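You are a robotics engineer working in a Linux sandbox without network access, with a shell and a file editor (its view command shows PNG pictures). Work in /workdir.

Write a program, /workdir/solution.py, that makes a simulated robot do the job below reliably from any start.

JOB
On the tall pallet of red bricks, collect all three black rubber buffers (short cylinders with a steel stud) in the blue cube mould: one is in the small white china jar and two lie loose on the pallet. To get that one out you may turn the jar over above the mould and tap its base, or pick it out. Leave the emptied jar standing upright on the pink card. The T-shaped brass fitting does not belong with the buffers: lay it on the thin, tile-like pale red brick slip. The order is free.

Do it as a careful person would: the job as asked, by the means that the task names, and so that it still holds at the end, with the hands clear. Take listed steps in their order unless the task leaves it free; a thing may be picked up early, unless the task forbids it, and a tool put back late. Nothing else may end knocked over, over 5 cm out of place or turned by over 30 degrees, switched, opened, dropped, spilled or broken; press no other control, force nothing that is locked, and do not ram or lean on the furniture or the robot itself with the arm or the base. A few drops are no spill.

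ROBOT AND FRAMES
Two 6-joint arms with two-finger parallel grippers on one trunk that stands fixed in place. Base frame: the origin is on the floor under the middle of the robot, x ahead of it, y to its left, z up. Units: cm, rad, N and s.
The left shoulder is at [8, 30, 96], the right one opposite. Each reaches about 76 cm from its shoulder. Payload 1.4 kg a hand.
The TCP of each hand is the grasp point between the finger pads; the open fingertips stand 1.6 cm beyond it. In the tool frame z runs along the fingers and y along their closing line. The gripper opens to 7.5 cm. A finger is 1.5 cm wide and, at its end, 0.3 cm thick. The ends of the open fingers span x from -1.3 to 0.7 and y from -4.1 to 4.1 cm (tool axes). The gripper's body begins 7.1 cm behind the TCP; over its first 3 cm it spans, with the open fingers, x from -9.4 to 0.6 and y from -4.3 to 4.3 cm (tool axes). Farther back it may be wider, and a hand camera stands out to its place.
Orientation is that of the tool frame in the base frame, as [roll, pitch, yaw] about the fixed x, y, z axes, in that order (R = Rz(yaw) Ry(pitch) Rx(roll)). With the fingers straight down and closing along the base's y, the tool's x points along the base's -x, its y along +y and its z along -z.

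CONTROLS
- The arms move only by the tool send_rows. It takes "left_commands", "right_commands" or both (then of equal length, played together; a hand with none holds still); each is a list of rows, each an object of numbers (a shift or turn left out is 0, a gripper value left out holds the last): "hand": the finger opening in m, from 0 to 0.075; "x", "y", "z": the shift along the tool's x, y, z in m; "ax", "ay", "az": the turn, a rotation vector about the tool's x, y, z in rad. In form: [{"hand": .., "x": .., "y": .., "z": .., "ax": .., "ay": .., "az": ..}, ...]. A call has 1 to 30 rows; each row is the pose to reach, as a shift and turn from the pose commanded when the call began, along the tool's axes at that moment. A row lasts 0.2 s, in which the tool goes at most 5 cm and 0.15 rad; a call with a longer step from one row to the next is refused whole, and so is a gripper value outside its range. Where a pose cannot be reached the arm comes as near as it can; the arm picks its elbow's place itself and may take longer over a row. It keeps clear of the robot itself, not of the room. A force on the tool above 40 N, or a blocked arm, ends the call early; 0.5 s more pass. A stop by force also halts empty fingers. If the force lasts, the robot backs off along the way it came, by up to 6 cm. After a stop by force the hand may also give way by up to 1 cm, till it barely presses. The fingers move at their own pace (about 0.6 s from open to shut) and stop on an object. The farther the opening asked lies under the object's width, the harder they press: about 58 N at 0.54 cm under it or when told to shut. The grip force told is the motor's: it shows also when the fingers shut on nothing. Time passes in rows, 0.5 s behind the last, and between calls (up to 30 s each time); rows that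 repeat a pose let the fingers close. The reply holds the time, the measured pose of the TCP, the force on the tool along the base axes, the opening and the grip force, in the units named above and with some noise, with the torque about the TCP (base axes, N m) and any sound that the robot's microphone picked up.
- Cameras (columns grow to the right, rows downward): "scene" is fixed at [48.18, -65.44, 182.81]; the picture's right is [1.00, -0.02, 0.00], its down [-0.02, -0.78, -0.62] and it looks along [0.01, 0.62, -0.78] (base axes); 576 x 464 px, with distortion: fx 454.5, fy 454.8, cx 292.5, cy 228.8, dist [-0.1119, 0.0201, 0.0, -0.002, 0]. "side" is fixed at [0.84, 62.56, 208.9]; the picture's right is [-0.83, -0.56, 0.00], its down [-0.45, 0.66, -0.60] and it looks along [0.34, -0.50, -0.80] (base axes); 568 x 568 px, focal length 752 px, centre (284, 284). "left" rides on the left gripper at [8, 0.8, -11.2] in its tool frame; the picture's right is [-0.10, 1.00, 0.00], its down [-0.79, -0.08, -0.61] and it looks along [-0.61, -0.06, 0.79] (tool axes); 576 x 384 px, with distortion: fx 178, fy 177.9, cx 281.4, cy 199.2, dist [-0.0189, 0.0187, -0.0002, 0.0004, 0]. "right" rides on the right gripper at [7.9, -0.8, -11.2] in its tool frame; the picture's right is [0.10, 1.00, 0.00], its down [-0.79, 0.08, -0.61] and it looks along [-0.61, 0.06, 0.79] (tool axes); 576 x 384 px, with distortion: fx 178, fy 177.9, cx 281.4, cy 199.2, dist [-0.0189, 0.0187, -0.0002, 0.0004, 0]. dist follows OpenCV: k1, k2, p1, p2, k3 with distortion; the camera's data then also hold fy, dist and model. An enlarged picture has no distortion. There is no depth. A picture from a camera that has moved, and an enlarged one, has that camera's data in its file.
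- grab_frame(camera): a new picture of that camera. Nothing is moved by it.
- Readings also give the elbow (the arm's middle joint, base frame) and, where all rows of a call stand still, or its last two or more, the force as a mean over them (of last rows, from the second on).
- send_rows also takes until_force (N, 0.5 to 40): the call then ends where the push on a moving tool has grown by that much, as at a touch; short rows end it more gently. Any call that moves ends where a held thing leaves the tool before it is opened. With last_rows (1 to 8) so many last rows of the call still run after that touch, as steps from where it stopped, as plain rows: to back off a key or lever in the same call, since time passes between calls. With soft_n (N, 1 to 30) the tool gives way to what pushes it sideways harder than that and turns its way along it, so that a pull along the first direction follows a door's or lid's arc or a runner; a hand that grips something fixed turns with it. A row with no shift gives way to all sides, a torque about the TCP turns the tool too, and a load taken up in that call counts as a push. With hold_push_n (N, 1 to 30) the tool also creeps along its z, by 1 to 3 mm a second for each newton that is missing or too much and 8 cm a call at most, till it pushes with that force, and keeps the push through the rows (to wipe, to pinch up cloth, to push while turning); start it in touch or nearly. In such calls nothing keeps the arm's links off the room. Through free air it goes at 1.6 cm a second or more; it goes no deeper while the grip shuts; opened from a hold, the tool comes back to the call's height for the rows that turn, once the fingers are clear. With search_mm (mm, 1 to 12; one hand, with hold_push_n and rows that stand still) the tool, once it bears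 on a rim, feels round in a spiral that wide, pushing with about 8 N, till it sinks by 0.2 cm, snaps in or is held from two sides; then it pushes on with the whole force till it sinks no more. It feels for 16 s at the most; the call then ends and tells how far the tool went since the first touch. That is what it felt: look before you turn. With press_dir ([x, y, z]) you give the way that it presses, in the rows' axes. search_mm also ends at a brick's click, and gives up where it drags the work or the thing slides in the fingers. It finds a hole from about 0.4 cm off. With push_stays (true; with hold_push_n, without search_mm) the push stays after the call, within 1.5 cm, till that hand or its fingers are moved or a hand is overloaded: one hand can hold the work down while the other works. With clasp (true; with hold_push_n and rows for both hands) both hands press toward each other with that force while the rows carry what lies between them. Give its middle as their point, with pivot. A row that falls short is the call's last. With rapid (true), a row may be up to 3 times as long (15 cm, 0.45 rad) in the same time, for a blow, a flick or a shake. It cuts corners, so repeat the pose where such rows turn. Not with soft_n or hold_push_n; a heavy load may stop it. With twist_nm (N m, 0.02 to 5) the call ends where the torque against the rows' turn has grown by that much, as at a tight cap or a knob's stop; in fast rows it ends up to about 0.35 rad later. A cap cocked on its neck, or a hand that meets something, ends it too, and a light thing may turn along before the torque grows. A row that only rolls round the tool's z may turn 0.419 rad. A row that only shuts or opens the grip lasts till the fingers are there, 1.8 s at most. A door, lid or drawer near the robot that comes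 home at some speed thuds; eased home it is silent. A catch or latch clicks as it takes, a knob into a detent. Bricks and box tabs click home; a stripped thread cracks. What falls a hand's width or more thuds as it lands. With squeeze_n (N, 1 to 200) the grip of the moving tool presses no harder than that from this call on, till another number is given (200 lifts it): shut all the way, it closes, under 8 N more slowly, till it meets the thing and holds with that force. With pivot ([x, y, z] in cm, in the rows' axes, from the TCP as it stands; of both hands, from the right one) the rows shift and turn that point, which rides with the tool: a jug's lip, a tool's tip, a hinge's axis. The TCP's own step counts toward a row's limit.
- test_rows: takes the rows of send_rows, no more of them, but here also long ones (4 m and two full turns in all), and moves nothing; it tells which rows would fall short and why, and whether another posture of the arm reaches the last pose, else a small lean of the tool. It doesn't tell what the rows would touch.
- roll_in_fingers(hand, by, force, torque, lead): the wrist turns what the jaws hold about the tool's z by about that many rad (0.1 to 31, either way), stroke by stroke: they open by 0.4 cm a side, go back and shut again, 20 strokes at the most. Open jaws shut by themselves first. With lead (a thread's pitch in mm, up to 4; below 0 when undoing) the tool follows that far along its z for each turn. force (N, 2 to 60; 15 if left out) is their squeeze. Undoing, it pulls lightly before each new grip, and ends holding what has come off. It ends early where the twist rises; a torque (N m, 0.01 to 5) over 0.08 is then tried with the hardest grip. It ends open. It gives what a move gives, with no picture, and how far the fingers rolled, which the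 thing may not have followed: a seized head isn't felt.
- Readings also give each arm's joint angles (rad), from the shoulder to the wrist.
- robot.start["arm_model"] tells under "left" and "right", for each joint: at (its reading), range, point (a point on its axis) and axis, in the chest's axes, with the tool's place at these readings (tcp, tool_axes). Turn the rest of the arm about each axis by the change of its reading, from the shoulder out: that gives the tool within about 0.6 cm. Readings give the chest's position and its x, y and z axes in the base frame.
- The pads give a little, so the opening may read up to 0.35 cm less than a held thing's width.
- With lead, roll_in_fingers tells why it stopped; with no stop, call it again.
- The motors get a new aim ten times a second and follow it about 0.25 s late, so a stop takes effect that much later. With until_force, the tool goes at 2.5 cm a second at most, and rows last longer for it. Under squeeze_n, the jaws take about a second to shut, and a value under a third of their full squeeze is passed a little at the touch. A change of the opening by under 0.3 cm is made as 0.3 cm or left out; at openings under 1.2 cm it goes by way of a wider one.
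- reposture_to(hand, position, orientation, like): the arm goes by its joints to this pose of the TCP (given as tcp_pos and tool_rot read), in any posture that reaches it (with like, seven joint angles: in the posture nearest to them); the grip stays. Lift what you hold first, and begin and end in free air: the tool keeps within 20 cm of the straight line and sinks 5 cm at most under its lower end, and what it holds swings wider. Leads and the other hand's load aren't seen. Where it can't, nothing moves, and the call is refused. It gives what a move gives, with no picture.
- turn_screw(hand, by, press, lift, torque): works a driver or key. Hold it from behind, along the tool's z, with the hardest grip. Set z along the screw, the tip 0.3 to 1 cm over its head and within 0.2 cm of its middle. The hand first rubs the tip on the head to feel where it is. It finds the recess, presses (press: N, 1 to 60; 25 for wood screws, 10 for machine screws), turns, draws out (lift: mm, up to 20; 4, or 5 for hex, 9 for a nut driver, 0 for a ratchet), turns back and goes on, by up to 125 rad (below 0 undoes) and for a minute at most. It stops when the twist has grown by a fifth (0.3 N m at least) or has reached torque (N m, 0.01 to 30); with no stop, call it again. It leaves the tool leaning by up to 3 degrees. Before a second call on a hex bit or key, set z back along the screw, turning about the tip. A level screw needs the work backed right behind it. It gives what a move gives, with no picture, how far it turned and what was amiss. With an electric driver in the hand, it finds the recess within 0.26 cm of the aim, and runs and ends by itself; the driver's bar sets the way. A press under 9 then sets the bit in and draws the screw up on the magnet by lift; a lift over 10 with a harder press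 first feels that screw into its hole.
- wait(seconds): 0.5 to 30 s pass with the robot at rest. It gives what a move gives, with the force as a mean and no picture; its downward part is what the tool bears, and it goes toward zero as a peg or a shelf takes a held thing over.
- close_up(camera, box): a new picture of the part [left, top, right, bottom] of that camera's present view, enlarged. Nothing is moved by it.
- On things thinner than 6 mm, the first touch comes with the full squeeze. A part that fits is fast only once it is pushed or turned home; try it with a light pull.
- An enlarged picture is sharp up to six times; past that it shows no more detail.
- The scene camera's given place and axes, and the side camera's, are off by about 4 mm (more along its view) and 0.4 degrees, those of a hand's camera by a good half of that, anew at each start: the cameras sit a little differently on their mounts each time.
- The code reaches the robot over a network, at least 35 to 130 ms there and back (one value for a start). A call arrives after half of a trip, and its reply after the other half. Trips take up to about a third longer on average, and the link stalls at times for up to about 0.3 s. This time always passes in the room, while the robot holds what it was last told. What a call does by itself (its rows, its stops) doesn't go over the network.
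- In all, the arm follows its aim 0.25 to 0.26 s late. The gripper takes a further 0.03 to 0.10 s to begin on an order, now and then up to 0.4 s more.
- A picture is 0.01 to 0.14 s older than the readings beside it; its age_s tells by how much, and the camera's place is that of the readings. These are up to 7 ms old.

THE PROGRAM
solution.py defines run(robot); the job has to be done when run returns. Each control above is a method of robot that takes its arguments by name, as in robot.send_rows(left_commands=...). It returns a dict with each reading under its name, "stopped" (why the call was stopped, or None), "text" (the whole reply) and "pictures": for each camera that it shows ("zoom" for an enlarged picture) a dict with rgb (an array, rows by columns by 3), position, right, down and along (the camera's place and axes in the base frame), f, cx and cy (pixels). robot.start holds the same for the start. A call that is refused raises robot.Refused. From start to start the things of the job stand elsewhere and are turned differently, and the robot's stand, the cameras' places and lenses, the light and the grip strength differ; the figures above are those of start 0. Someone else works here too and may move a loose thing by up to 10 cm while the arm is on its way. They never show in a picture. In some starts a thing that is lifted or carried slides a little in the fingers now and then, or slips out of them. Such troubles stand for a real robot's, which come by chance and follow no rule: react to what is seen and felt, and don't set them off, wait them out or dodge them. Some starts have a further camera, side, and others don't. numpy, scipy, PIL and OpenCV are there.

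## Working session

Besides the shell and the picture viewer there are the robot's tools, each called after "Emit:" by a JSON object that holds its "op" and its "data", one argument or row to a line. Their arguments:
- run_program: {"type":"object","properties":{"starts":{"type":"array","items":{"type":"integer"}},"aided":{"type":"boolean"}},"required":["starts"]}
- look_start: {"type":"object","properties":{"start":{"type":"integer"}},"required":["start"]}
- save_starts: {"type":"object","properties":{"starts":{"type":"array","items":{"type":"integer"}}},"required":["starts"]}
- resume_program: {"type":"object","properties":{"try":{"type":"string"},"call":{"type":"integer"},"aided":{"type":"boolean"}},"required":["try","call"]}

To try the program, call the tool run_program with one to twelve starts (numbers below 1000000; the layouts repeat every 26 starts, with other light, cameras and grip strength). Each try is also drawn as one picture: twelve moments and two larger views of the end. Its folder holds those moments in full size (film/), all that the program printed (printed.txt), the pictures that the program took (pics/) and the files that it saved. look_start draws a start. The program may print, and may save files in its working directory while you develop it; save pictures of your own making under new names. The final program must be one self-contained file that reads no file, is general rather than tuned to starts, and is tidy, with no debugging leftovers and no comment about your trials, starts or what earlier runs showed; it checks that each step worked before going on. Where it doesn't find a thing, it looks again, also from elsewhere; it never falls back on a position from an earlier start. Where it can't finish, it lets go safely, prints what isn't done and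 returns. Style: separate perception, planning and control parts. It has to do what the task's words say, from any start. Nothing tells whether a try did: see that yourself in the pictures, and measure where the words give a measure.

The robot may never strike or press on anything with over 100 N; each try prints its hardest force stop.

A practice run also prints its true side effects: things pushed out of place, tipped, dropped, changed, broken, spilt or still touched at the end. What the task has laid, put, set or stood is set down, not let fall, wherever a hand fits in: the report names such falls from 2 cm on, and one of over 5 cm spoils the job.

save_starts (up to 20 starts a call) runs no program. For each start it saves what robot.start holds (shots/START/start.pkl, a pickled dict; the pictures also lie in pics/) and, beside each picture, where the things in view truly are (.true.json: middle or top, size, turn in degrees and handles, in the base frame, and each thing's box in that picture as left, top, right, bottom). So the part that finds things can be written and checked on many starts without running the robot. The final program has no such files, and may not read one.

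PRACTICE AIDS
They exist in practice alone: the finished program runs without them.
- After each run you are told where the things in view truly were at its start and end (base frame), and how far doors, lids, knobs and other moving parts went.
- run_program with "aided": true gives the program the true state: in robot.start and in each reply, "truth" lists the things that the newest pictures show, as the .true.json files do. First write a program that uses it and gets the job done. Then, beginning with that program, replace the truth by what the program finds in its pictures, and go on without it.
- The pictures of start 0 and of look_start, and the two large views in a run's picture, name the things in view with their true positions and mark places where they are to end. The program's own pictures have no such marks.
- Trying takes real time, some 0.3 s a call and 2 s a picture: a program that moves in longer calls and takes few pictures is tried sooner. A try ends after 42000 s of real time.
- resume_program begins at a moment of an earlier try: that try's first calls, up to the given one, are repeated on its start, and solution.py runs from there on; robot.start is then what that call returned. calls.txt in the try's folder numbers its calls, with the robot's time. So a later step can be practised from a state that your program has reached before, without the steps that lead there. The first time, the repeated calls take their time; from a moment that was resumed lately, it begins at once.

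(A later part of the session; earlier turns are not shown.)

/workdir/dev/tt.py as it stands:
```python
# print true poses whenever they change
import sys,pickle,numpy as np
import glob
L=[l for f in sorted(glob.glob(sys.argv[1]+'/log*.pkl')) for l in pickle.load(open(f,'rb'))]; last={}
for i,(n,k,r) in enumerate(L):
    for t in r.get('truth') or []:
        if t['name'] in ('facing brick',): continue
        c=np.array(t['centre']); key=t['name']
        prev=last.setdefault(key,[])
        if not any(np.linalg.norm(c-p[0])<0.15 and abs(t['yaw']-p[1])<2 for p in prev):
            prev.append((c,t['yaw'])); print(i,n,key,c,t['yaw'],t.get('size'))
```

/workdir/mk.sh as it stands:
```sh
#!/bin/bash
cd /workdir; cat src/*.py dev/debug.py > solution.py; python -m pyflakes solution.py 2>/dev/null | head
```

```bash
cd /workdir && ./mk.sh && ls runs | tail -20 && wc -l src/*.py && cat runs/013_start8/trace.txt | tail -150
```

```text
011_start10
011_start11
011_start13
011_start14
011_start15
011_start17
011_start19
011_start22
011_start23
011_start25
011_start5
011_start8
012_start11
012_start19
012_start23
012_start25
013_start11
013_start19
013_start25
013_start8
  142 src/10_geometry.py
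  225 src/20_models.py
  258 src/30_perception.py
  349 src/35_world.py
   71 src/40_kinematics.py
  270 src/50_planning.py
  143 src/60_control.py
  357 src/70_job.py
 1815 total
   send 175 t=450.3 rows 4 l aim-read [ 0.5   0.15 -0.56  0.08  0.57  0.07] F [-8.7, 3.8, -9.4] w 0.62 58.4   
      miss [ 0.04 -0.01  0.    0.01  0.16  0.08]
held [-0.11 -0.41 -0.12  1.88 -0.33 -1.2 ] 0.62
#56 look l tcp [ 44.9   7.9 113.2] err [ 0.4  0.3 -0.7  1.6  2.   1. ] *mou:0.7/0.01 car:0.8/1.00 buf1:0.9/0.00 jar:0.9/0.93 sli:0.4/0.91 buf:0.2/0.79 thi:1.0/0.61 tee:1.0/0.97 [46.84  6.06 94.5 ]
   send 178 t=452.1 rows 2 l aim-read [ 0.17  0.05 -0.18 -0.05  0.35  0.62] F [-0.4, -0.2, -2.0] w 0.62 59.0   
      miss [-0.11  0.1  -0.16  0.21  0.09 -0.1 ]
held [ 0.01  0.01  0.01 -0.2   0.05 -0.39] 0.62
#57 look l tcp [ 40.4   8.6 114.5] err [ 0.3  0.5 -0.7  1.8  1.9  1.2] *mou:0.8/0.01 car:0.9/1.00 buf1:0.5/0.03 jar:1.0/0.85 sli:0.3/0.97 buf:0.2/0.78 thi:1.0/0.68 tee:0.8/1.00 [46.84  6.06 94.5 ]
SETBACK place its site does not show
   send 181 t=455.2 rows 9 l aim-read [ 0.07  0.28  0.15  0.35 -0.65  0.11] F [3.6, -1.2, 2.6] w 0.62 59.0   
      miss [ 0.28  0.02 -0.19 -0.62  0.2   0.06]
held [-0.01  0.38  0.02 -1.91  0.97  2.57] 0.62
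#58 look l tcp [ 51.7  26.1 107.9] err [ 0.6 -0.1 -0.8  1.   1.7  1.1] mou:0.3/0.01 sli:0.7/0.88 thi:0.4/0.60 tee:0.4/0.91 
   send 183 t=459.0 rows 13 l aim-read [ 0.06  0.11 -0.98  0.57  0.96  0.  ] F [1.9, -1.3, 2.9] w 0.62 58.7   
      miss [ 0.08  0.02  0.36  0.29 -0.62 -0.02]
   send 184 t=460.2 rows 2 l aim-read [ 0.07  0.18 -0.97  0.57  0.96  0.06] F [1.2, 0.3, 1.4] w 2.42 0.0   
   send 185 t=463.3 rows 12 l aim-read [ 0.04  0.29  0.09  0.16 -0.05  0.61] F [2.5, 0.2, 0.1] w 2.42 0.0   
      miss [-0.03 -0.02  0.13 -0.51 -0.1  -0.06]
#59 look l tcp [ 51.2  26.6 108.2] err [ 0.7 -0.  -0.9  0.7  2.   0.7] mou:0.3/0.00 sli:0.7/0.93 thi:0.4/0.65 tee:0.5/0.92 *buf:1.0/0.96 [51.87 26.75 94.5 ]
SETBACK transfer the buffer is not in its place
choose buffer [51.87 26.75 94.5 ] left 0 cost 4.7 [-11.89  30.45   0.34]
   send 188 t=488.5 rows 3 l aim-read [ 0.15  0.34 -0.72  0.26  1.11  0.08] F [-8.4, -0.5, -7.0] w 2.42 0.1   
      miss [ 0.11 -0.01  0.06  0.34 -0.24 -0.01]
#60 look l tcp [ 51.2  27.  108.5] err [ 0.6  0.1 -0.7  0.5  2.5  0.7] mou:0.6/0.01 sli:0.9/0.90 thi:0.5/0.40 tee:1.0/0.92 *buf:1.0/1.00 [51.84 26.83 94.5 ]
refined 4.7 0.2 [-8.87 30.27  0.32]
   send 191 t=496.7 rows 10 l aim-read [-0.09  0.11 -0.33  0.58  0.55  0.22] F [3.6, -0.2, 1.6] w 2.42 0.0   
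      miss [-0.    0.06 -0.08 -0.1  -0.2   0.2 ]
#61 look l tcp [ 51.3  27.1 102.2] err [ 0.6  0.2 -0.7  0.6  3.1  0.5] mou:0.4/0.00 sli:0.3/0.95 thi:0.4/0.50 tee:1.0/0.97 *buf:1.0/0.96 [51.84 26.82 94.5 ]
   send 194 t=498.9 rows 5 l aim-read [-0.1   0.06 -1.2   0.66  1.46  0.37] F [-0.8, 1.1, 0.7] w 2.42 0.1   
      miss [ 0.05  0.05  0.15 -0.05  0.07 -0.12]
#62 look l tcp [51.3 27.  99.5] err [ 0.6  0.2 -0.7  0.5  2.7  0.5] mou:0.4/0.00 sli:0.2/1.00 thi:0.2/1.00 tee:1.0/0.96 *buf:0.9/0.94 [51.84 26.82 94.5 ]
at grip, off [0.02 0.08 0.18]
   send 197 t=500.6 rows 2 l aim-read [-0.13  0.09 -1.17  0.73  1.56  0.35] F [1.1, 0.9, 1.6] w 0.62 58.8   
gripped 0.62
   send 198 t=503.7 rows 12 l aim-read [ 0.32  0.13 -0.62  0.25  0.63  0.47] F [-7.6, 0.7, -6.0] w 0.62 59.4   
      miss [-0.26 -0.04 -0.16  0.21  0.78 -0.09]
release cost 4.6 [ -1.29  -2.17  25.77  -9.29 -11.53   0.71   0.07   1.13]
   send 199 t=510.0 rows 8 l aim-read [ 0.29 -0.1  -0.56 -0.02  1.04  0.27] F [2.0, -0.5, 2.7] w 0.62 59.1   
      miss [ 0.04 -0.11 -0.05  0.23 -0.43 -0.13]
held [ 0.01 -0.18 -0.01  1.67  0.83 -0.08] 0.62
#63 look l tcp [ 45.8   8.2 113.1] err [ 0.4  0.3 -0.7  1.7  2.   1.4] *mou:0.6/0.02 car:0.8/1.00 buf1:0.9/0.03 jar:0.8/0.91 sli:0.4/0.84 buf:0.2/0.78 thi:1.0/0.67 tee:0.7/0.98 [46.84  6.06 94.5 ]
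   send 202 t=512.0 rows 2 l aim-read [ 0.05  0.03 -0.12  0.    0.39  0.51] F [5.7, -2.1, 4.9] w 0.62 58.8   
      miss [-0.04  0.17 -0.22  0.38  0.33  0.16]
held [ 0.    0.04  0.   -0.73 -0.14 -0.86] 0.62
#64 look l tcp [ 41.4   9.1 114.4] err [ 0.3  0.5 -0.7  1.6  1.9  1.3] *mou:0.8/0.02 car:0.9/1.00 buf1:0.6/0.03 jar:0.7/0.81 sli:0.3/0.90 buf:0.2/0.78 thi:0.9/0.68 tee:1.0/0.95 [46.84  6.06 94.5 ]
SETBACK place its site does not show
release cost 4.6 [-0.61 -2.19 28.63 -6.57 -9.79  0.5   0.25  2.12]
   send 205 t=517.1 rows 3 l aim-read [ 0.29  0.32 -0.   -0.51 -0.11  1.11] F [3.3, -1.2, 4.3] w 0.62 58.9   
      miss [ 0.11 -0.13  0.09  0.11 -0.12 -0.27]
held [-0.05  0.09 -0.03 -0.18  0.49 -0.39] 0.62
#65 look l tcp [ 43.4   9.  112.7] err [ 0.5  0.3 -0.8  1.   1.9  1.3] *mou:0.6/0.07 car:0.5/1.00 buf1:0.1/0.45 jar:0.8/0.78 sli:0.4/0.88 thi:0.6/0.38 tee:0.8/0.97 [46.84  6.06 94.5 ]
   send 208 t=518.9 rows 2 l aim-read [ 0.09  0.03 -0.12 -0.01  0.55  0.4 ] F [0.8, 0.5, -2.6] w 0.62 58.7   
      miss [-0.13  0.12 -0.1  -0.16 -0.08  0.32]
held [ 0.04 -0.07  0.03 -0.37 -0.08 -1.02] 0.62
#66 look l tcp [ 39.3  10.1 114.3] err [ 0.7  0.7 -0.6  0.9  2.2  1.3] *mou:0.6/0.06 car:0.9/1.00 buf1:0.2/0.00 jar:0.9/0.79 sli:0.3/0.88 thi:0.6/0.30 tee:1.0/0.96 [46.84  6.06 94.5 ]
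SETBACK place its site does not show
release cost 4.5 [ -0.92  -2.14  27.88  -9.08 -10.51   0.52   0.19   0.72]
   send 211 t=524.0 rows 4 l aim-read [ 0.42  0.09 -0.66  0.51  1.06 -0.04] F [-2.2, -0.6, -2.5] w 0.62 59.0   
      miss [ 0.06 -0.07  0.23 -0.5  -0.45  0.08]
held [-0.02  0.01 -0.01  0.06 -0.4   0.17] 0.62
#67 look l tcp [ 44.3   8.4 113.3] err [ 0.5  0.5 -0.6  1.6  2.   0.7] *mou:0.8/0.01 car:0.8/1.00 buf1:0.8/0.02 jar:0.8/0.77 sli:0.3/0.91 buf:0.2/0.81 thi:1.0/0.73 tee:1.0/0.96 [46.84  6.06 94.5 ]
   send 214 t=525.7 rows 2 l aim-read [ 0.25 -0.16 -0.17 -0.13  0.11  0.76] F [5.5, -1.8, 5.6] w 0.62 58.9   
      miss [-0.02  0.13 -0.07  0.46  0.22 -0.36]
held [0.02 0.01 0.01 0.64 0.05 1.32] 0.62
#68 look l tcp [ 39.9   9.2 114.7] err [ 0.4  0.6 -0.6  1.8  1.9  1. ] *mou:0.8/0.01 car:0.9/1.00 buf1:0.7/0.09 jar:1.0/0.85 sli:0.3/0.93 buf:0.2/0.78 thi:0.9/0.83 tee:0.9/0.96 [46.84  6.06 94.5 ]
SETBACK place its site does not show
   send 217 t=528.8 rows 9 l aim-read [ 0.34  0.21 -0.49  0.32  0.55 -0.1 ] F [3.5, -1.0, 3.0] w 0.62 59.4   
      miss [ 0.15 -0.08 -0.47 -0.55  0.41  0.45]
held [-0.01 -0.04 -0.01  0.37 -0.42  0.09] 0.62
#69 look l tcp [ 51.8  26.3 108. ] err [ 0.9  0.2 -0.4  1.   3.2  0.3] mou:0.5/0.00 sli:1.0/0.85 thi:0.5/0.55 tee:1.0/0.96 
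   send 219 t=532.5 rows 13 l aim-read [ 0.1   0.25 -0.88  0.61  1.19  0.36] F [1.4, -0.2, 1.2] w 0.62 59.0   
      miss [ 0.18  0.03  0.41  0.2  -0.65 -0.3 ]
   send 220 t=533.8 rows 2 l aim-read [ 0.09  0.26 -0.88  0.61  1.19  0.36] F [0.0, -0.1, 0.5] w 2.42 0.1   
   send 221 t=536.8 rows 12 l aim-read [ 0.12  0.28 -0.68  0.14  1.19  0.35] F [-2.8, 0.0, -1.7] w 2.42 0.1   
      miss [ 0.06 -0.14  0.21 -0.32 -0.11  0.33]
#70 look l tcp [ 51.5  26.8 108.3] err [ 0.9  0.1 -0.7  0.6  2.7  0.2] mou:0.4/0.01 sli:1.0/0.89 thi:0.5/0.52 tee:1.0/0.94 *buf:1.0/1.00 [52.02 26.82 94.5 ]
SETBACK transfer the buffer is not in its place
choose buffer [52.02 26.82 94.5 ] left 0 cost 5.0 [-9.47 28.53  0.1 ]
   send 224 t=559.7 rows 1 l aim-read [ 0.18  0.15 -0.81  0.65  1.19 -0.06] F [-9.2, 0.6, -7.5] w 2.42 0.1   
      miss [-0.07  0.02  0.12  0.28 -0.09 -0.23]
#71 look l tcp [ 51.3  27.2 108.4] err [ 0.8  0.3 -0.7  0.3  2.5  0.4] mou:0.5/0.02 jar:0.1/0.00 sli:1.0/0.82 thi:0.5/0.49 tee:1.0/0.94 *buf:1.0/1.00 [51.97 26.81 94.5 ]
refined 5.0 0.2 [-2.95 27.16  0.05]
   send 227 t=568.3 rows 12 l aim-read [-0.21  0.05 -0.24  0.47  0.23  0.54] F [5.2, 0.3, 2.9] w 2.42 0.0   
      miss [ 0.16  0.07 -0.23 -0.14  0.2  -0.09]
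#72 look l tcp [ 51.6  26.9 102.1] err [ 0.8  0.3 -0.7  0.6  3.1  0.2] mou:0.3/0.00 sli:0.4/0.89 thi:0.3/0.48 tee:1.0/0.97 *buf:1.0/0.96 [51.99 26.84 94.5 ]
   send 230 t=570.4 rows 5 l aim-read [-0.23  0.11 -0.33  0.27  0.5   0.59] F [4.3, 0.8, 1.8] w 2.42 0.1   
      miss [-0.01 -0.01  0.08  0.1  -0.27 -0.  ]
#73 look l tcp [51.4 26.9 99.4] err [ 0.8  0.2 -0.7  0.5  2.7  0.1] mou:0.2/0.00 sli:0.3/0.96 thi:0.2/1.00 tee:1.0/0.99 *buf:0.9/0.95 [51.98 26.85 94.5 ]
at grip, off [-0.04 -0.04  0.09]
   send 233 t=572.1 rows 2 l aim-read [-0.22  0.14 -0.33  0.46  0.48  0.42] F [4.9, 0.8, 2.4] w 0.62 59.1   
gripped 0.62
   send 234 t=575.2 rows 12 l aim-read [ 0.2   0.11 -0.59  0.62  0.85  0.16] F [-9.4, 1.0, -8.0] w 0.62 58.5   
      miss [-0.2  -0.02 -0.07  0.17  0.41 -0.02]
release cost 5.6 [ -1.36  -1.88 -57.78   9.53  -0.8    0.95   0.1    1.57]
   send 235 t=583.4 rows 17 l aim-read [ 0.18 -0.15 -0.65  0.06  0.95 -0.37] F [-4.0, 1.6, -3.8] w 0.62 58.4   
      miss [ 0.06  0.02  0.06  0.22 -0.69  0.01]
held [-0.01  0.29  0.02 -3.1   1.87 -0.05] 0.62
#74 look l tcp [ 45.3   9.2 113. ] err [ 0.3  0.4 -0.8  1.4  2.9  0.6] *mou:0.6/0.01 jar:0.1/1.00 sli:1.0/0.97 thi:0.5/0.43 [46.84  6.06 94.5 ]
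   send 238 t=585.3 rows 2 l aim-read [ 0.29 -0.14 -0.37 -0.31  0.45 -0.18] F [-1.0, -0.9, -1.3] w 0.62 58.6   
      miss [ 0.05  0.27 -0.2   0.28  0.75  0.27]
held [0.01 0.02 0.01 0.92 0.27 1.74] 0.62
#75 look l tcp [ 45.2  13.8 114.3] err [ 0.2  0.2 -0.8  1.2  2.9  0.1] *mou:0.7/0.00 sli:1.0/0.96 thi:0.9/0.80 [46.84  6.06 94.5 ]
SETBACK place its site does not show
release cost 4.4 [ -0.99  -2.22  25.53  -8.32 -10.08   0.71   0.18   1.11]
   send 241 t=593.1 rows 17 l aim-read [ 0.23 -0.08  0.05 -0.32 -0.27  0.6 ] F [1.4, 0.4, -0.5] w 0.62 58.5   
      miss [-0.21 -0.22 -0.14 -0.04  0.08 -0.42]
held [-0.03 -0.38 -0.05  2.37 -1.35 -3.73] 0.62
#76 look l tcp [ 44.6   8.4 113.1] err [ 0.6  0.4 -0.7  1.6  2.3  1.4] *mou:0.7/0.02 car:0.8/1.00 buf1:0.9/0.03 jar:0.8/0.79 sli:0.3/0.86 buf:0.2/0.76 thi:1.0/0.68 tee:1.0/0.98 [46.84  6.06 94.5 ]
   send 244 t=595.2 rows 2 l aim-read [ 0.06  0.13 -0.32  0.21  0.68  0.28] F [3.7, -1.7, 4.2] w 0.62 59.0   
      miss [-0.05 -0.11  0.23 -0.21 -0.38  0.32]
held [ 0.   -0.01  0.    0.19 -0.01 -0.07] 0.62
#77 look l tcp [ 40.1   9.1 114.8] err [ 0.5  0.5 -0.8  1.6  1.8  1.3] *mou:0.8/0.01 car:0.9/1.00 buf1:0.2/0.11 jar:0.8/0.80 sli:0.3/0.81 buf:0.2/0.76 thi:0.9/0.70 tee:1.0/0.96 [46.84  6.06 94.5 ]
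SETBACK place its site does not show
release cost 4.6 [ -1.18  -2.13  28.15  -8.31 -11.18   0.83   0.15   1.11]
   send 247 t=600.1 rows 2 l aim-read [ 0.44  0.16 -0.52  0.56  0.58  0.35] F [-8.6, 4.8, -9.7] w 0.62 59.2   
      miss [ 0.14  0.13 -0.06 -0.02 -0.02 -0.14]
held [-0.09 -0.03 -0.07  0.69 -0.13  0.06] 0.62
#78 look l tcp [ 44.9   8.5 113.2] err [ 0.6  0.3 -0.7  1.5  2.2  0.9] *mou:0.7/0.02 car:0.8/1.00 buf1:0.9/0.03 jar:0.8/0.78 sli:0.3/0.95 buf:0.2/0.80 thi:1.0/0.73 tee:1.0/0.96 [46.84  6.06 94.5 ]
   send 250 t=601.8 rows 2 l aim-read [-0.01 -0.1  -0.2  -0.01  0.33  0.51] F [5.1, -0.9, 5.4] w 0.62 58.8   
      miss [-0.07  0.12 -0.05  0.26  0.32 -0.07]
held [ 0.1   0.01  0.08 -0.73  0.22 -1.03] 0.62
#79 look l tcp [ 40.4   9.4 114.7] err [ 0.4  0.6 -0.7  1.6  1.8  1.2] *mou:0.8/0.01 car:0.9/1.00 buf1:0.7/0.03 jar:0.9/0.85 sli:0.3/0.91 buf:0.2/0.78 thi:0.9/0.82 tee:0.8/0.99 [46.84  6.06 94.5 ]
SETBACK place its site does not show
   send 253 t=605.0 rows 9 l aim-read [ 0.24  0.27 -0.65  0.61  0.72  0.09] F [-10.9, 0.2, -9.0] w 0.62 58.7   
      miss [ 0.17 -0.06  0.15 -0.33 -0.42  0.31]
held [-0.05  0.02 -0.04  0.21 -0.01 -0.07] 0.62
#80 look l tcp [ 51.8  26.3 108.7] err [ 0.7  0.  -0.5  1.   2.2  0. ] mou:0.4/0.02 sli:1.0/0.87 thi:0.4/0.42 tee:1.0/0.92 
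   send 255 t=608.7 rows 13 l aim-read [ 0.06  0.33 -0.58  0.49  0.45  0.42] F [-0.1, 0.3, 1.9] w 0.62 59.5   
      miss [-0.09 -0.05  0.26  0.04 -0.52 -0.31]
   send 256 t=610.0 rows 2 l aim-read [-0.12  0.3  -0.62  0.55  0.9   0.53] F [3.2, -0.3, 1.7] w 2.42 0.0   
   send 257 t=613.0 rows 12 l aim-read [ 0.14  0.29 -0.76  0.45  1.54  0.45] F [-6.1, 1.0, -5.2] w 2.42 0.0   
      miss [-0.02 -0.13 -0.21 -0.11  0.19  0.48]
#81 look l tcp [ 51.5  26.9 108. ] err [ 0.7  0.2 -0.6  0.7  2.3 -0.1] mou:0.3/0.01 sli:1.0/0.82 thi:0.3/0.34 tee:1.0/0.95 *buf:1.0/1.00 [51.97 26.81 94.5 ]
SETBACK transfer the buffer is not in its place
   send 260 t=616.0 rows 9 l aim-read [ 0.01  0.17 -0.25  0.33  0.93  0.83] F [1.8, -0.8, 3.8] w 2.42 0.1   
      miss [ 0.05  0.12  0.08 -0.17 -0.13 -0.19]
#82 overview None None mou:0.8/0.01 car:0.7/1.00 jar:0.7/0.61 sli:1.0/0.95 buf:0.2/0.73 thi:1.0/0.88 tee:1.0/0.98 buf:1.0/0.98 
   send 262 t=618.9 rows 7 l aim-read [ 0.25 -0.09 -0.48  0.67  1.05  0.22] F [-1.1, 0.3, -0.9] w 7.5 0.0   
      miss [-0.08 -0.11 -0.08  0.42  0.31  0.17]
#83 look l tcp [ 39.9  19.  116. ] err [ 0.4  0.4 -0.6  1.2  1.7  1.2] mou:0.9/0.00 car:0.8/1.00 jar:0.8/0.82 sli:0.6/0.86 thi:0.5/0.49 tee:1.0/0.91 buf:1.0/0.92 
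#84 survey l tcp [ 39.9  19.  116. ] err [ 0.4  0.4 -0.6  1.2  1.7  1.2] mou:0.9/0.00 car:0.8/1.00 jar:0.8/0.82 sli:0.6/0.86 thi:0.5/0.49 tee:1.0/0.91 buf:1.0/0.92 
   send 264 t=621.8 rows 7 l aim-read [ 0.28  0.06 -0.17  0.33  0.77  0.14] F [-0.4, -1.3, -0.8] w 7.5 0.1   
      miss [-0.2   0.03 -0.04 -0.15 -0.34 -0.35]
   send 265 t=624.2 rows 9 r aim-read [ 0.05  0.16  0.04 -0.21  0.2   0.1 ] F [-1.9, -2.1, -3.4] w 7.5 0.0   
      miss [ 0.05  0.12 -0.27  0.27  0.38  1.19]
#85 look r tcp [ 38.9 -14.5 115.6] err [ 0.1  0.5  1.   2.  -2.8 -1. ] mou:1.0/0.01 car:0.6/0.97 jar:1.0/0.98 sli:0.8/0.92 buf:0.3/0.85 thi:0.6/0.78 
#86 survey r tcp [ 38.9 -14.5 115.6] err [ 0.1  0.5  1.   2.  -2.8 -1. ] mou:1.0/0.01 car:0.6/0.97 jar:1.0/0.98 sli:0.8/0.92 buf:0.3/0.85 thi:0.6/0.78 
lacking []
   send 267 t=627.1 rows 9 r aim-read [-0.06 -0.05  0.04  0.07 -0.28  0.2 ] F [1.4, 0.6, 3.2] w 7.5 0.1   
      miss [-0.04 -0.17  0.19 -0.34 -0.22 -1.37]
```

```bash
cd /workdir && cat src/70_job.py
```

```text
# =============================================================================
# The job
# =============================================================================

NEAR, LAST_LOOK = 3.0, 2.0      # heights of the looks close above a grip and a release
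MAX_STEPS, MAX_TRIES, MAX_SEARCHES = 40, 5, 10
# Places of a hand for a survey: turn off the line to the mould, reach, height, tilt in degrees.
VIEWPOINTS = [(0.0, 36, 116, 38), (0.45, 34, 120, 42), (-0.4, 34, 120, 42)]


class Setback(Exception):
    """A step did not turn out as planned."""


def require(condition, complaint):
    if not condition:
        raise Setback(complaint)


def close_to(tool, other, shift, angle):
    change = difference(tool, other)
    return np.linalg.norm(change[:3]) < shift and np.linalg.norm(change[3:]) < angle


@dataclass
class Load:
    """A thing between the fingers."""
    thing: Thing
    grip: Grip
    held: np.ndarray        # its pose in the tool frame
    origin: Way             # by which it was taken

    @property
    def points(self):
        return apply(self.held, self.thing.shape.skin)


class Job:
    def __init__(self, robot):
        self.robot = robot
        self.arms = [Arm(robot, side) for side in ('left', 'right')]
        self.world = World()

    def planner(self, arm):
        return Planner(arm.kinematics, arm.as_read, self.world)

    # ---- getting about ------------------------------------------------------

    def follow(self, arm, tools, pace=GENTLE, opening=None):
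        """Move through poses and check that the load has come along."""
        played = arm.follow(tools, pace, opening)
        if arm.load and not played:
            arm.pause()
        if arm.load and not arm.load.grip.is_on(arm.opening):
            load, arm.load = arm.load, None
            self.world.note_fall(load.thing, (arm.tool @ load.held)[:3, 3])
            say('LOST', load.thing.shape.name, arm.tool[:3, 3], arm.opening)
            raise Setback('it slipped out of the fingers')
        require(played or close_to(arm.tool, tools[-1], 2.5, 0.2), 'the arm was stopped on its way')

    def move(self, arm, tools, pace=GENTLE, opening=None):
        """Through free air, urging the arm on where friction or its load keeps it short."""
        self.follow(arm, tools, pace, opening)
        for attempt in range(3):
            if not close_to(arm.tool, tools[-1], 1.0, 0.1):
                if attempt == 1:
                    arm.reckon_afresh()
                self.follow(arm, tools[-1:])
        require(close_to(arm.tool, tools[-1], 2.5, 0.2), 'the arm did not get there')

    def descend(self, arm, way, start, end, slack=1.8):
        """Down a way, which counts as blocked if the hand stays further off than the slack."""
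        arm.way = way
        self.follow(arm, way.between(start, end))
        require(close_to(arm.tool, way.at(end), slack, 0.12), 'something is in the way')

    def rise(self, arm, height):
        """Up again by the way that the hand came down."""
        if arm.way:
            self.move(arm, arm.way.up_from(arm.tool, height))
            arm.way = None

    def travel(self, arm, tool, opening=None):
        """Go to a pose on a path that is clear of the things."""
        path = self.planner(arm).plan_path(arm.tool, tool, opening or arm.opening, arm.load and arm.load.points)
        self.move(arm, path, BRISK, opening)

    def unfold(self, arm):
        """Raise the hand straight up, clear of the pallet's edge."""
        x, y, z = arm.reading[:3, 3] - arm.kinematics.base * [1, 1, 0]
        bearing, reach = np.arctan2(y, x), np.hypot(x, y)
        self.move(arm, [arm.station(bearing, reach, max(z, 100), 12),
                        arm.station(bearing, min(reach, 28), 116, 42)], BRISK)

    def park(self, arm):
        rest = arm.station(np.sign(arm.kinematics.base[1]) * 10 * DEG, 26, 116, 42)
        if not close_to(arm.tool, rest, 6.0, 0.5):
            self.travel(arm, rest)

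    def give_way_to(self, arm):
        for other in self.arms:
            if other is not arm:
                self.park(other)

    # ---- looking ------------------------------------------------------------

    def look(self, arm, focus=None):
        """Bring the world, the hand's true pose and that of its load up to date."""
        sight, spread = arm.sight(focus)
        if arm.load:
            shown = held_pose(sight, arm.load.thing.shape, arm.load.held)
            say('held', None if shown is None else difference(shown, arm.load.held) / [1, 1, 1, DEG, DEG, DEG], arm.opening)
            arm.load.held = arm.load.held if shown is None else shown
            sight.views = [view.behind(apply(arm.reading, arm.load.points)) for view in sight.views]
        self.world.observe(sight, spread, focus)
        arm.adopt(sight)
        for thing in self.world.things:
            thing.sure |= thing.seen > MIN_SEEN and thing.support > MIN_SUPPORT
        trace('look', self, arm, sight, focus)
        return sight

    def look_for(self, arm, thing):
        """Look at a thing, and again from further back if it does not show; whether it does."""
        self.look(arm, thing)
        if not self.world.shows(thing):
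            back = -4.5 * about(2, heading_of(arm.tool))[:, 0]
            self.travel(arm, shifted(arm.tool, back + UP * 1.5))
            self.look(arm, thing)
        return self.world.shows(thing)

    def overview(self, camera, anywhere):
        """Look at the whole pallet through a fixed camera."""
        self.give_way_to(None)
        views = photograph(self.robot, camera, white_balance(self.robot.start['pictures'][camera]['rgb']))
        sight = Sight(views, views[0].camera)
        self.world.observe(sight, FIXED_CAMERA_SPREAD)
        self.take_in(sight, anywhere)
        trace('overview', self, None, sight, None)

    def survey(self, arm, viewpoint, anywhere):
        """Look at the pallet from a hand."""
        swerve, reach, height, tilt = viewpoint
        self.give_way_to(arm)
        bearing = 0.6 * arm.kinematics.bearing(self.world.centre) + swerve * np.sign(arm.kinematics.base[1])
        self.travel(arm, arm.station(bearing, reach, height, tilt), FULL_OPENING)
        sight = self.look(arm)
        self.world.prune(sight)
        self.take_in(sight, anywhere)
        trace('survey', self, arm, sight, None)

    def take_in(self, sight, anywhere):
        self.world.discover(sight)
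        self.world.map_stack(sight)
        self.world.discover(sight, anywhere)

    def take_stock(self, anywhere):
        """Look from the usual places, and from further ones while something is lacking."""
        self.overview('scene', False)
        for viewpoint in VIEWPOINTS:
            for arm in self.arms:
                self.survey(arm, viewpoint, anywhere)
            if self.world.hideout is JAR or viewpoint is VIEWPOINTS[-1]:
                self.world.presume()
            if self.world.lacking() and viewpoint is VIEWPOINTS[0] and 'side' in self.robot.start['pictures']:
                self.overview('side', False)
            if not self.missing():
                break
        say('lacking', [s.name for s in self.world.lacking()])

    # ---- handling -----------------------------------------------------------

    def choose(self, thing):
        """The arm, grip and grasp with which a thing is moved most easily."""
        def plans(options):
            return sorted(((arm, grip, *self.planner(arm).plan_transfer(thing, grip, near))
                           for arm, grip, near, *_ in options), key=lambda plan: plan[3])

        arm, grip, choice, cost = plans(plans(itertools.product(self.arms, GRIPS[thing.shape], [None]))[:3])[0]
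        say('choose', _name(thing.shape), thing.place, arm.side, GRIPS[thing.shape].index(grip), 'cost %.1f' % cost, choice[:3] / DEG)
        require(cost < CLASH * (2 + thing.tries), f'no hand gets at the {thing.shape.name}')
        return arm, grip, choice

    def pick(self, arm, thing, grip, choice):
        """Take the thing and lift it, looking again and again on the way down."""
        planner, form = self.planner(arm), thing.shape

        def way():
            return planner.grasps(thing, grip, choice[None, :3]).select(0)

        def confirm():
            planned = way().key
            self.look(arm, thing)
            if not self.world.shows(thing):
                self.world.forget(thing)
                raise Setback('it is not where it was')
            require(thing.shape is form and close_to(way().key, planned, 2.0, 0.25), 'it has been moved')

        self.travel(arm, way().at(HOVER), grip.opening)
        confirm()
        choice, cost = planner.plan_transfer(thing, grip, choice)
        say('refined %.1f %.1f' % (cost, planner.grasp_costs(thing, grip, choice[None, :3])[0]), choice[:3] / DEG)
        require(cost < CLASH * (2 + thing.tries), 'there is no room for the hand')
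        for start, end in ((HOVER, NEAR), (NEAR, 0)):
            self.descend(arm, way(), start, end)
            confirm()
        say('at grip, off', arm.tool[:3, 3] - way().key[:3, 3])
        for within in (0.35, 0.5):
            if not close_to(arm.tool, way().key, within, 0.1):
                self.follow(arm, [way().key])
                say('corrected, off', arm.tool[:3, 3] - way().key[:3, 3])
        require(close_to(arm.tool, way().key, 1.0, 0.15), 'the fingers did not get to it')
        arm.set_fingers(0.0, squeeze_n=grip.squeeze)
        say('gripped', arm.opening)
        if not grip.is_on(arm.opening):
            arm.set_fingers(grip.opening)
            if thing.tries > 1:
                self.world.forget(thing)
            raise Setback('the fingers missed it')
        origin = way()
        held = inverse(arm.tool) @ thing.pose
        held[1, 3] = (inverse(origin.key) @ thing.pose)[1, 3]
        thing.shape, held = as_carried(form, held)
        arm.load = Load(thing, grip, held, origin)
        self.world.things.remove(thing)
        self.rise(arm, SITES[thing.kind].raised)

    def place(self, arm):
        """Bring the load to its site and set it down there."""
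        planner, load = self.planner(arm), arm.load
        thing, site = load.thing, SITES[load.thing.kind]
        target = self.world.one(site.shape)

        def way():
            return planner.releases(thing.shape, load.held, load.grip, choice[None]).select(0)

        def plan(near):
            found, cost = planner.plan_release(thing, load.held, load.grip, near)
            say('release cost %.1f' % cost, found / [1, 1, DEG, DEG, DEG, 1, 1, DEG])
            require(cost < 3 * CLASH, 'there is no room to set it down')
            return found

        choice = plan(None)
        for _ in range(4):
            above = way().at(site.lowered)
            self.travel(arm, above)
            require(self.look_for(arm, target), 'its site does not show')
            choice = plan(choice)
            if close_to(above, way().at(site.lowered), 2.0, 0.2):
                break
        else:
            raise Setback('its site does not stay put')
        self.descend(arm, way(), site.lowered, LAST_LOOK, slack=max(1.8, site.lowered / 4))
        self.look(arm, target)
        require(close_to(way().key, arm.way.key, 2.0, 0.3), 'its site has been moved')
        arm.way = way()
        self.follow(arm, way().between(LAST_LOOK, -0.15))
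        say('at release, off', arm.tool[:3, 3] - way().key[:3, 3], arm.opening)
        if 0.3 < arm.tool[2, 3] - way().key[2, 3] < 0.9:      # any higher, it rests on something
            self.follow(arm, [way().at(-0.15)])
            say('corrected, off', arm.tool[:3, 3] - way().key[:3, 3])
        self.let_go(arm, target.place[2] + site.floor, max(site.lowered, 7.0))

    def put_back(self, arm):
        """Set the load down again where it was taken."""
        load = arm.load
        height = SITES[load.thing.kind].raised
        self.travel(arm, load.origin.at(height))
        self.look(arm)
        arm.way = load.origin
        self.follow(arm, load.origin.between(height, 0))
        self.let_go(arm, load.thing.place[2], HOVER)

    def let_go(self, arm, level, height):
        """Open the fingers, draw them up clear and see where the thing has come to rest."""
        load, arm.load = arm.load, None
        at, thing = arm.tool @ load.held, load.thing
        middle = at[:3, 3] + at[:3, 2] * thing.shape.height / 2
        thing.pose, thing.spread = flat_pose(*middle[:2], level, yaw_of(at)), 0.6
        self.world.things.append(thing)
        arm.set_fingers(load.grip.opening)
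        self.rise(arm, height)
        self.world.prune(self.look(arm, thing))

    def attempt(self, step, *arguments):
        """Whether a step went through."""
        try:
            step(*arguments)
            return True
        except Setback as setback:
            print(f'{step.__name__}: {setback}')
            say('SETBACK', step.__name__, setback)
            return False

    def transfer(self, thing):
        """Move a thing to its site. Whatever goes wrong, the hand ends empty and above the things."""
        arm, grip, choice = self.choose(thing)
        self.give_way_to(arm)
        self.attempt(self.pick, arm, thing, grip, choice)
        for step in (self.place, self.place, self.place, self.put_back, self.put_back):
            if arm.load:
                site = SITES[thing.kind]
                self.attempt(self.rise, arm, max(site.raised, site.lowered))
            if arm.load:
                self.attempt(step, arm)
        if arm.load:
            self.let_go(arm, thing.place[2], HOVER)
        self.rise(arm, HOVER + 3)
        require(thing in self.world.things and self.is_done(thing), f'the {thing.shape.name} is not in its place')

    # ---- the whole ----------------------------------------------------------

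    def is_done(self, thing):
        target = self.world.one(SITES[thing.kind].shape)
        return target is not None and SITES[thing.kind].bears(target, thing) and not self.world.contents(thing)

    def missing(self):
        return [shape for shape in self.world.lacking() if shape is not THICK_BRICK]

    def undone(self):
        return [t for t in self.world.things if t.kind in SITES and not self.is_done(t)]

    def next_thing(self):
        """First the buffer in the jar, then the jar, then the loose things from the front; hard ones last."""
        ready = [t for t in self.undone() if t.tries < MAX_TRIES and not self.world.contents(t)
                 and self.world.one(SITES[t.kind].shape)]
        return min(ready, default=None, key=lambda t: (
            t.tries // 2, self.world.vessel_of(t) is None, t.kind is not JAR, t.kind is TEE, t.place[0]))

    def work(self):
        """Move one thing after another; take stock at the start, when something goes missing, and at the end."""
        searches, checked, given_up = 0, False, []
        for _ in range(MAX_STEPS):
            thing = self.next_thing()
            if searches < MAX_SEARCHES and (self.missing() != given_up or not (thing or checked)):
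                self.attempt(self.take_stock, searches > 0)
                searches, checked, given_up = searches + 1, True, self.missing()
            elif thing:
                thing.tries += not self.attempt(self.transfer, thing)
                checked = False
            else:
                break

    def run(self):
        try:
            for arm in self.arms:
                self.unfold(arm)
            self.work()
            self.give_way_to(None)
        except (Setback, self.robot.Refused) as trouble:
            print(f'Stopped: {trouble}')
        left = [f'{shape.name} not found' for shape in self.missing()]
        left += [f'{thing.shape.name} not in its place' for thing in self.undone()]
        print('Not done: ' + ', '.join(left) if left else 'Done.')


def run(robot):
    Job(robot).run()
```

```bash
cd /workdir && python dev/tt.py runs/013_start8 2>&1 | head -60; grep -n "release\|SETBACK\|choose\|LOST\|gripped" runs/013_start8/trace.txt | head -60
```

```text
0 start rubber buffer [ 49.3 -11.4  97.7] 94.0 [3.9, 3.9, 4.8]
0 start empty cube mould [46.9  5.7 99.9] 9.0 [11.6, 11.6, 10.8]
0 start rubber buffer [44.7 26.7 96.9] 91.0 [3.9, 3.9, 4.8]
0 start rubber buffer [52.2 25.9 96.9] -72.0 [3.9, 3.9, 4.8]
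0 start sugar bowl [ 49.3 -11.4  97.7] 94.0 [8.9, 8.9, 6.5]
0 start index card [ 48.7 -25.   94.6] -66.0 [12.7, 7.6, 0.2]
0 start brass tee [45.5 17.7 95.5] 101.0 [4.7, 3.4, 2.1]
0 start brick slip [ 68.6  -1.5 106.6] 156.0 [20.0, 11.2, 1.8]
27 send_rows rubber buffer [ 44.5  26.7 105.7] 90.0 [3.9, 3.9, 4.8]
28 send_rows rubber buffer [ 44.8  25.8 105.5] 97.0 [3.9, 3.9, 4.8]
29 send_rows rubber buffer [ 44.9  25.9 101.4] 98.0 [3.9, 3.9, 4.8]
30 send_rows rubber buffer [43.  20.1 96.4] 162.0 [3.9, 3.9, 4.8]
61 send_rows rubber buffer [43.1 20.2 96.5] 163.0 [3.9, 3.9, 4.8]
62 send_rows rubber buffer [ 42.8  20.3 105.4] 162.0 [3.9, 3.9, 4.8]
63 send_rows rubber buffer [ 44.9   6.4 109.5] 178.0 [3.9, 3.9, 4.8]
67 send_rows empty cube mould [46.8  6.  99.9] 8.0 [11.6, 11.6, 10.8]
67 send_rows rubber buffer [ 48.5   5.5 100. ] 173.0 [3.9, 3.9, 4.8]
71 send_rows empty cube mould [46.9  6.5 99.9] 5.0 [11.6, 11.6, 10.8]
71 send_rows rubber buffer [49.6  6.2 98.5] 175.0 [3.9, 3.9, 4.8]
72 send_rows rubber buffer [49.8  6.2 98.5] 177.0 [3.9, 3.9, 4.8]
73 send_rows rubber buffer [50.1  6.1 97.3] -173.0 [3.9, 3.9, 4.8]
74 send_rows empty cube mould [ 41.5   8.2 107.7] 6.0 [11.6, 11.6, 10.8]
74 send_rows rubber buffer [ 44.9   7.6 105.8] 176.0 [3.9, 3.9, 4.8]
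75 send_rows empty cube mould [ 41.    7.9 109.7] 6.0 [11.6, 11.6, 10.8]
75 send_rows rubber buffer [ 44.4   7.2 108. ] 174.0 [3.9, 3.9, 4.8]
76 send_rows empty cube mould [ 41.7   7.5 110.9] 6.0 [11.6, 11.6, 10.8]
76 send_rows rubber buffer [ 45.2   6.7 109.4] 172.0 [3.9, 3.9, 4.8]
80 send_rows empty cube mould [ 28.5  33.8 115.8] 11.0 [11.6, 11.6, 10.8]
80 send_rows rubber buffer [ 31.8  33.8 113.8] -167.0 [3.9, 3.9, 4.8]
81 send_rows empty cube mould [ 28.6  34.  115.6] 9.0 [11.6, 11.6, 10.8]
81 send_rows rubber buffer [ 31.9  34.  113.5] -165.0 [3.9, 3.9, 4.8]
82 send_rows empty cube mould [ 29.   34.2 116.8] 9.0 [11.6, 11.6, 10.8]
82 send_rows rubber buffer [ 32.3  34.2 114.7] -161.0 [3.9, 3.9, 4.8]
85 send_rows empty cube mould [ 37.8  19.9 117.5] -20.0 [11.6, 11.6, 10.8]
85 send_rows rubber buffer [ 40.7  18.5 115.1] 175.0 [3.9, 3.9, 4.8]
88 send_rows empty cube mould [ 28.3  34.2 116.6] 10.0 [11.6, 11.6, 10.8]
88 send_rows rubber buffer [ 31.6  34.3 114.5] -162.0 [3.9, 3.9, 4.8]
95 send_rows empty cube mould [29.8 15.8  5.8] -13.0 [11.6, 11.6, 10.8]
110 send_rows rubber buffer [ 52.1  25.9 105.1] -72.0 [3.9, 3.9, 4.8]
111 send_rows rubber buffer [ 46.3   7.2 110.9] -72.0 [3.9, 3.9, 4.8]
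115 send_rows rubber buffer [ 41.8   7.7 112.3] -72.0 [3.9, 3.9, 4.8]
119 send_rows rubber buffer [ 46.3   7.  110.3] -74.0 [3.9, 3.9, 4.8]
123 send_rows rubber buffer [ 41.9   7.8 111.9] -74.0 [3.9, 3.9, 4.8]
127 send_rows rubber buffer [ 46.5   7.2 110.8] -74.0 [3.9, 3.9, 4.8]
131 send_rows rubber buffer [ 42.    8.1 112.4] -74.0 [3.9, 3.9, 4.8]
135 send_rows rubber buffer [ 52.6  25.8 105.9] -74.0 [3.9, 3.9, 4.8]
138 send_rows rubber buffer [52.2 26.5 96.9] -72.0 [3.9, 3.9, 4.8]
157 send_rows rubber buffer [ 51.8  26.6 105.1] -72.0 [3.9, 3.9, 4.8]
158 send_rows rubber buffer [ 45.5   8.5 111.3] -170.0 [3.9, 3.9, 4.8]
162 send_rows rubber buffer [ 47.1  12.5 112.6] -170.0 [3.9, 3.9, 4.8]
164 send_rows rubber buffer [ 46.1  12.7 112.2] -170.0 [3.9, 3.9, 4.8]
169 send_rows rubber buffer [ 45.8   7.8 110.8] -90.0 [3.9, 3.9, 4.8]
173 send_rows rubber buffer [ 41.5   8.7 112.5] -90.0 [3.9, 3.9, 4.8]
177 send_rows rubber buffer [ 45.6   6.9 110.7] -89.0 [3.9, 3.9, 4.8]
181 send_rows rubber buffer [ 41.2   8.  112.4] -89.0 [3.9, 3.9, 4.8]
185 send_rows rubber buffer [ 52.1  26.4 105.9] -75.0 [3.9, 3.9, 4.8]
188 send_rows rubber buffer [51.9 26.5 96.9] -74.0 [3.9, 3.9, 4.8]
206 send_rows rubber buffer [51.9 26.7 96.9] -74.0 [3.9, 3.9, 4.8]
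207 send_rows rubber buffer [ 51.5  26.7 105.3] -75.0 [3.9, 3.9, 4.8]
208 send_rows rubber buffer [ 45.6   8.3 110.5] -158.0 [3.9, 3.9, 4.8]
19:choose buffer [45.21 27.04 94.5 ] left 0 cost 3.2 [ 6.02 21.74  0.  ]
34:gripped 0.62
49:LOST buffer [ 44.49  27.29 110.61] 0.0
50:SETBACK pick it slipped out of the fingers
51:SETBACK transfer the buffer is not in its place
69:choose buffer1 [43.19 20.25 94.5 ] left 4 cost 16.8 [-5.36 26.18  0.29]
85:gripped 4.26
88:release cost 20.5 [ 2.68 -0.09 33.92  8.72  3.57  0.    0.14  1.77]
93:release cost 20.1 [ 2.8  -0.23 34.4   4.75 -1.38  0.14  0.16  1.68]
100:at release, off [-0.07 -0.1   0.33] 4.26
133:choose buffer [52.22 25.92 94.5 ] left 0 cost 4.9 [-1.15 31.4   0.55]
150:gripped 0.62
153:release cost 4.3 [-0.76 -2.22 27.82 -8.02 -9.94  0.45  0.05  0.88]
162:SETBACK place its site does not show
163:release cost 4.7 [ -1.48  -2.12  27.31 -13.37 -11.98   0.66   0.09   1.55]
172:SETBACK place its site does not show
173:release cost 4.6 [ -1.32  -2.12  27.98 -11.61 -12.16   0.7    0.08   1.54]
182:SETBACK place its site does not show
193:SETBACK transfer the buffer is not in its place
194:choose buffer [52.11 26.54 94.5 ] left 0 cost 4.9 [ 3.22 34.53  0.18]
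207:gripped 0.62
210:release cost 5.4 [ -1.5   -2.51 -60.    -0.22  -0.47   1.53   0.18   1.54]
221:SETBACK place its site does not show
222:release cost 4.8 [ -0.75  -2.18  26.39 -12.6  -11.54   0.78   0.16   2.52]
231:SETBACK place its site does not show
232:release cost 4.6 [ -1.09  -2.18  23.32 -13.56 -12.44   0.62   0.1    1.44]
241:SETBACK place its site does not show
252:SETBACK transfer the buffer is not in its place
253:choose buffer [52.03 26.5  94.5 ] left 0 cost 4.9 [-3.62 35.84  0.88]
266:gripped 0.62
269:release cost 5.2 [ -1.7   -2.47 -60.     1.52  -1.61   0.83   0.17   1.98]
278:SETBACK place its site does not show
279:release cost 4.5 [ -0.74  -2.22  29.36 -10.33 -10.37   0.53   0.16   2.25]
288:SETBACK place its site does not show
289:release cost 4.3 [ -0.86  -2.2   28.11 -11.   -10.6    0.48   0.13   0.79]
298:SETBACK place its site does not show
309:SETBACK transfer the buffer is not in its place
310:choose buffer [51.87 26.75 94.5 ] left 0 cost 4.7 [-11.89  30.45   0.34]
323:gripped 0.62
326:release cost 4.6 [ -1.29  -2.17  25.77  -9.29 -11.53   0.71   0.07   1.13]
335:SETBACK place its site does not show
336:release cost 4.6 [-0.61 -2.19 28.63 -6.57 -9.79  0.5   0.25  2.12]
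345:SETBACK place its site does not show
346:release cost 4.5 [ -0.92  -2.14  27.88  -9.08 -10.51   0.52   0.19   0.72]
355:SETBACK place its site does not show
366:SETBACK transfer the buffer is not in its place
367:choose buffer [52.02 26.82 94.5 ] left 0 cost 5.0 [-9.47 28.53  0.1 ]
380:gripped 0.62
383:release cost 5.6 [ -1.36  -1.88 -57.78   9.53  -0.8    0.95   0.1    1.57]
392:SETBACK place its site does not show
393:release cost 4.4 [ -0.99  -2.22  25.53  -8.32 -10.08   0.71   0.18   1.11]
402:SETBACK place its site does not show
403:release cost 4.6 [ -1.18  -2.13  28.15  -8.31 -11.18   0.83   0.15   1.11]
412:SETBACK place its site does not show
423:SETBACK transfer the buffer is not in its place
```

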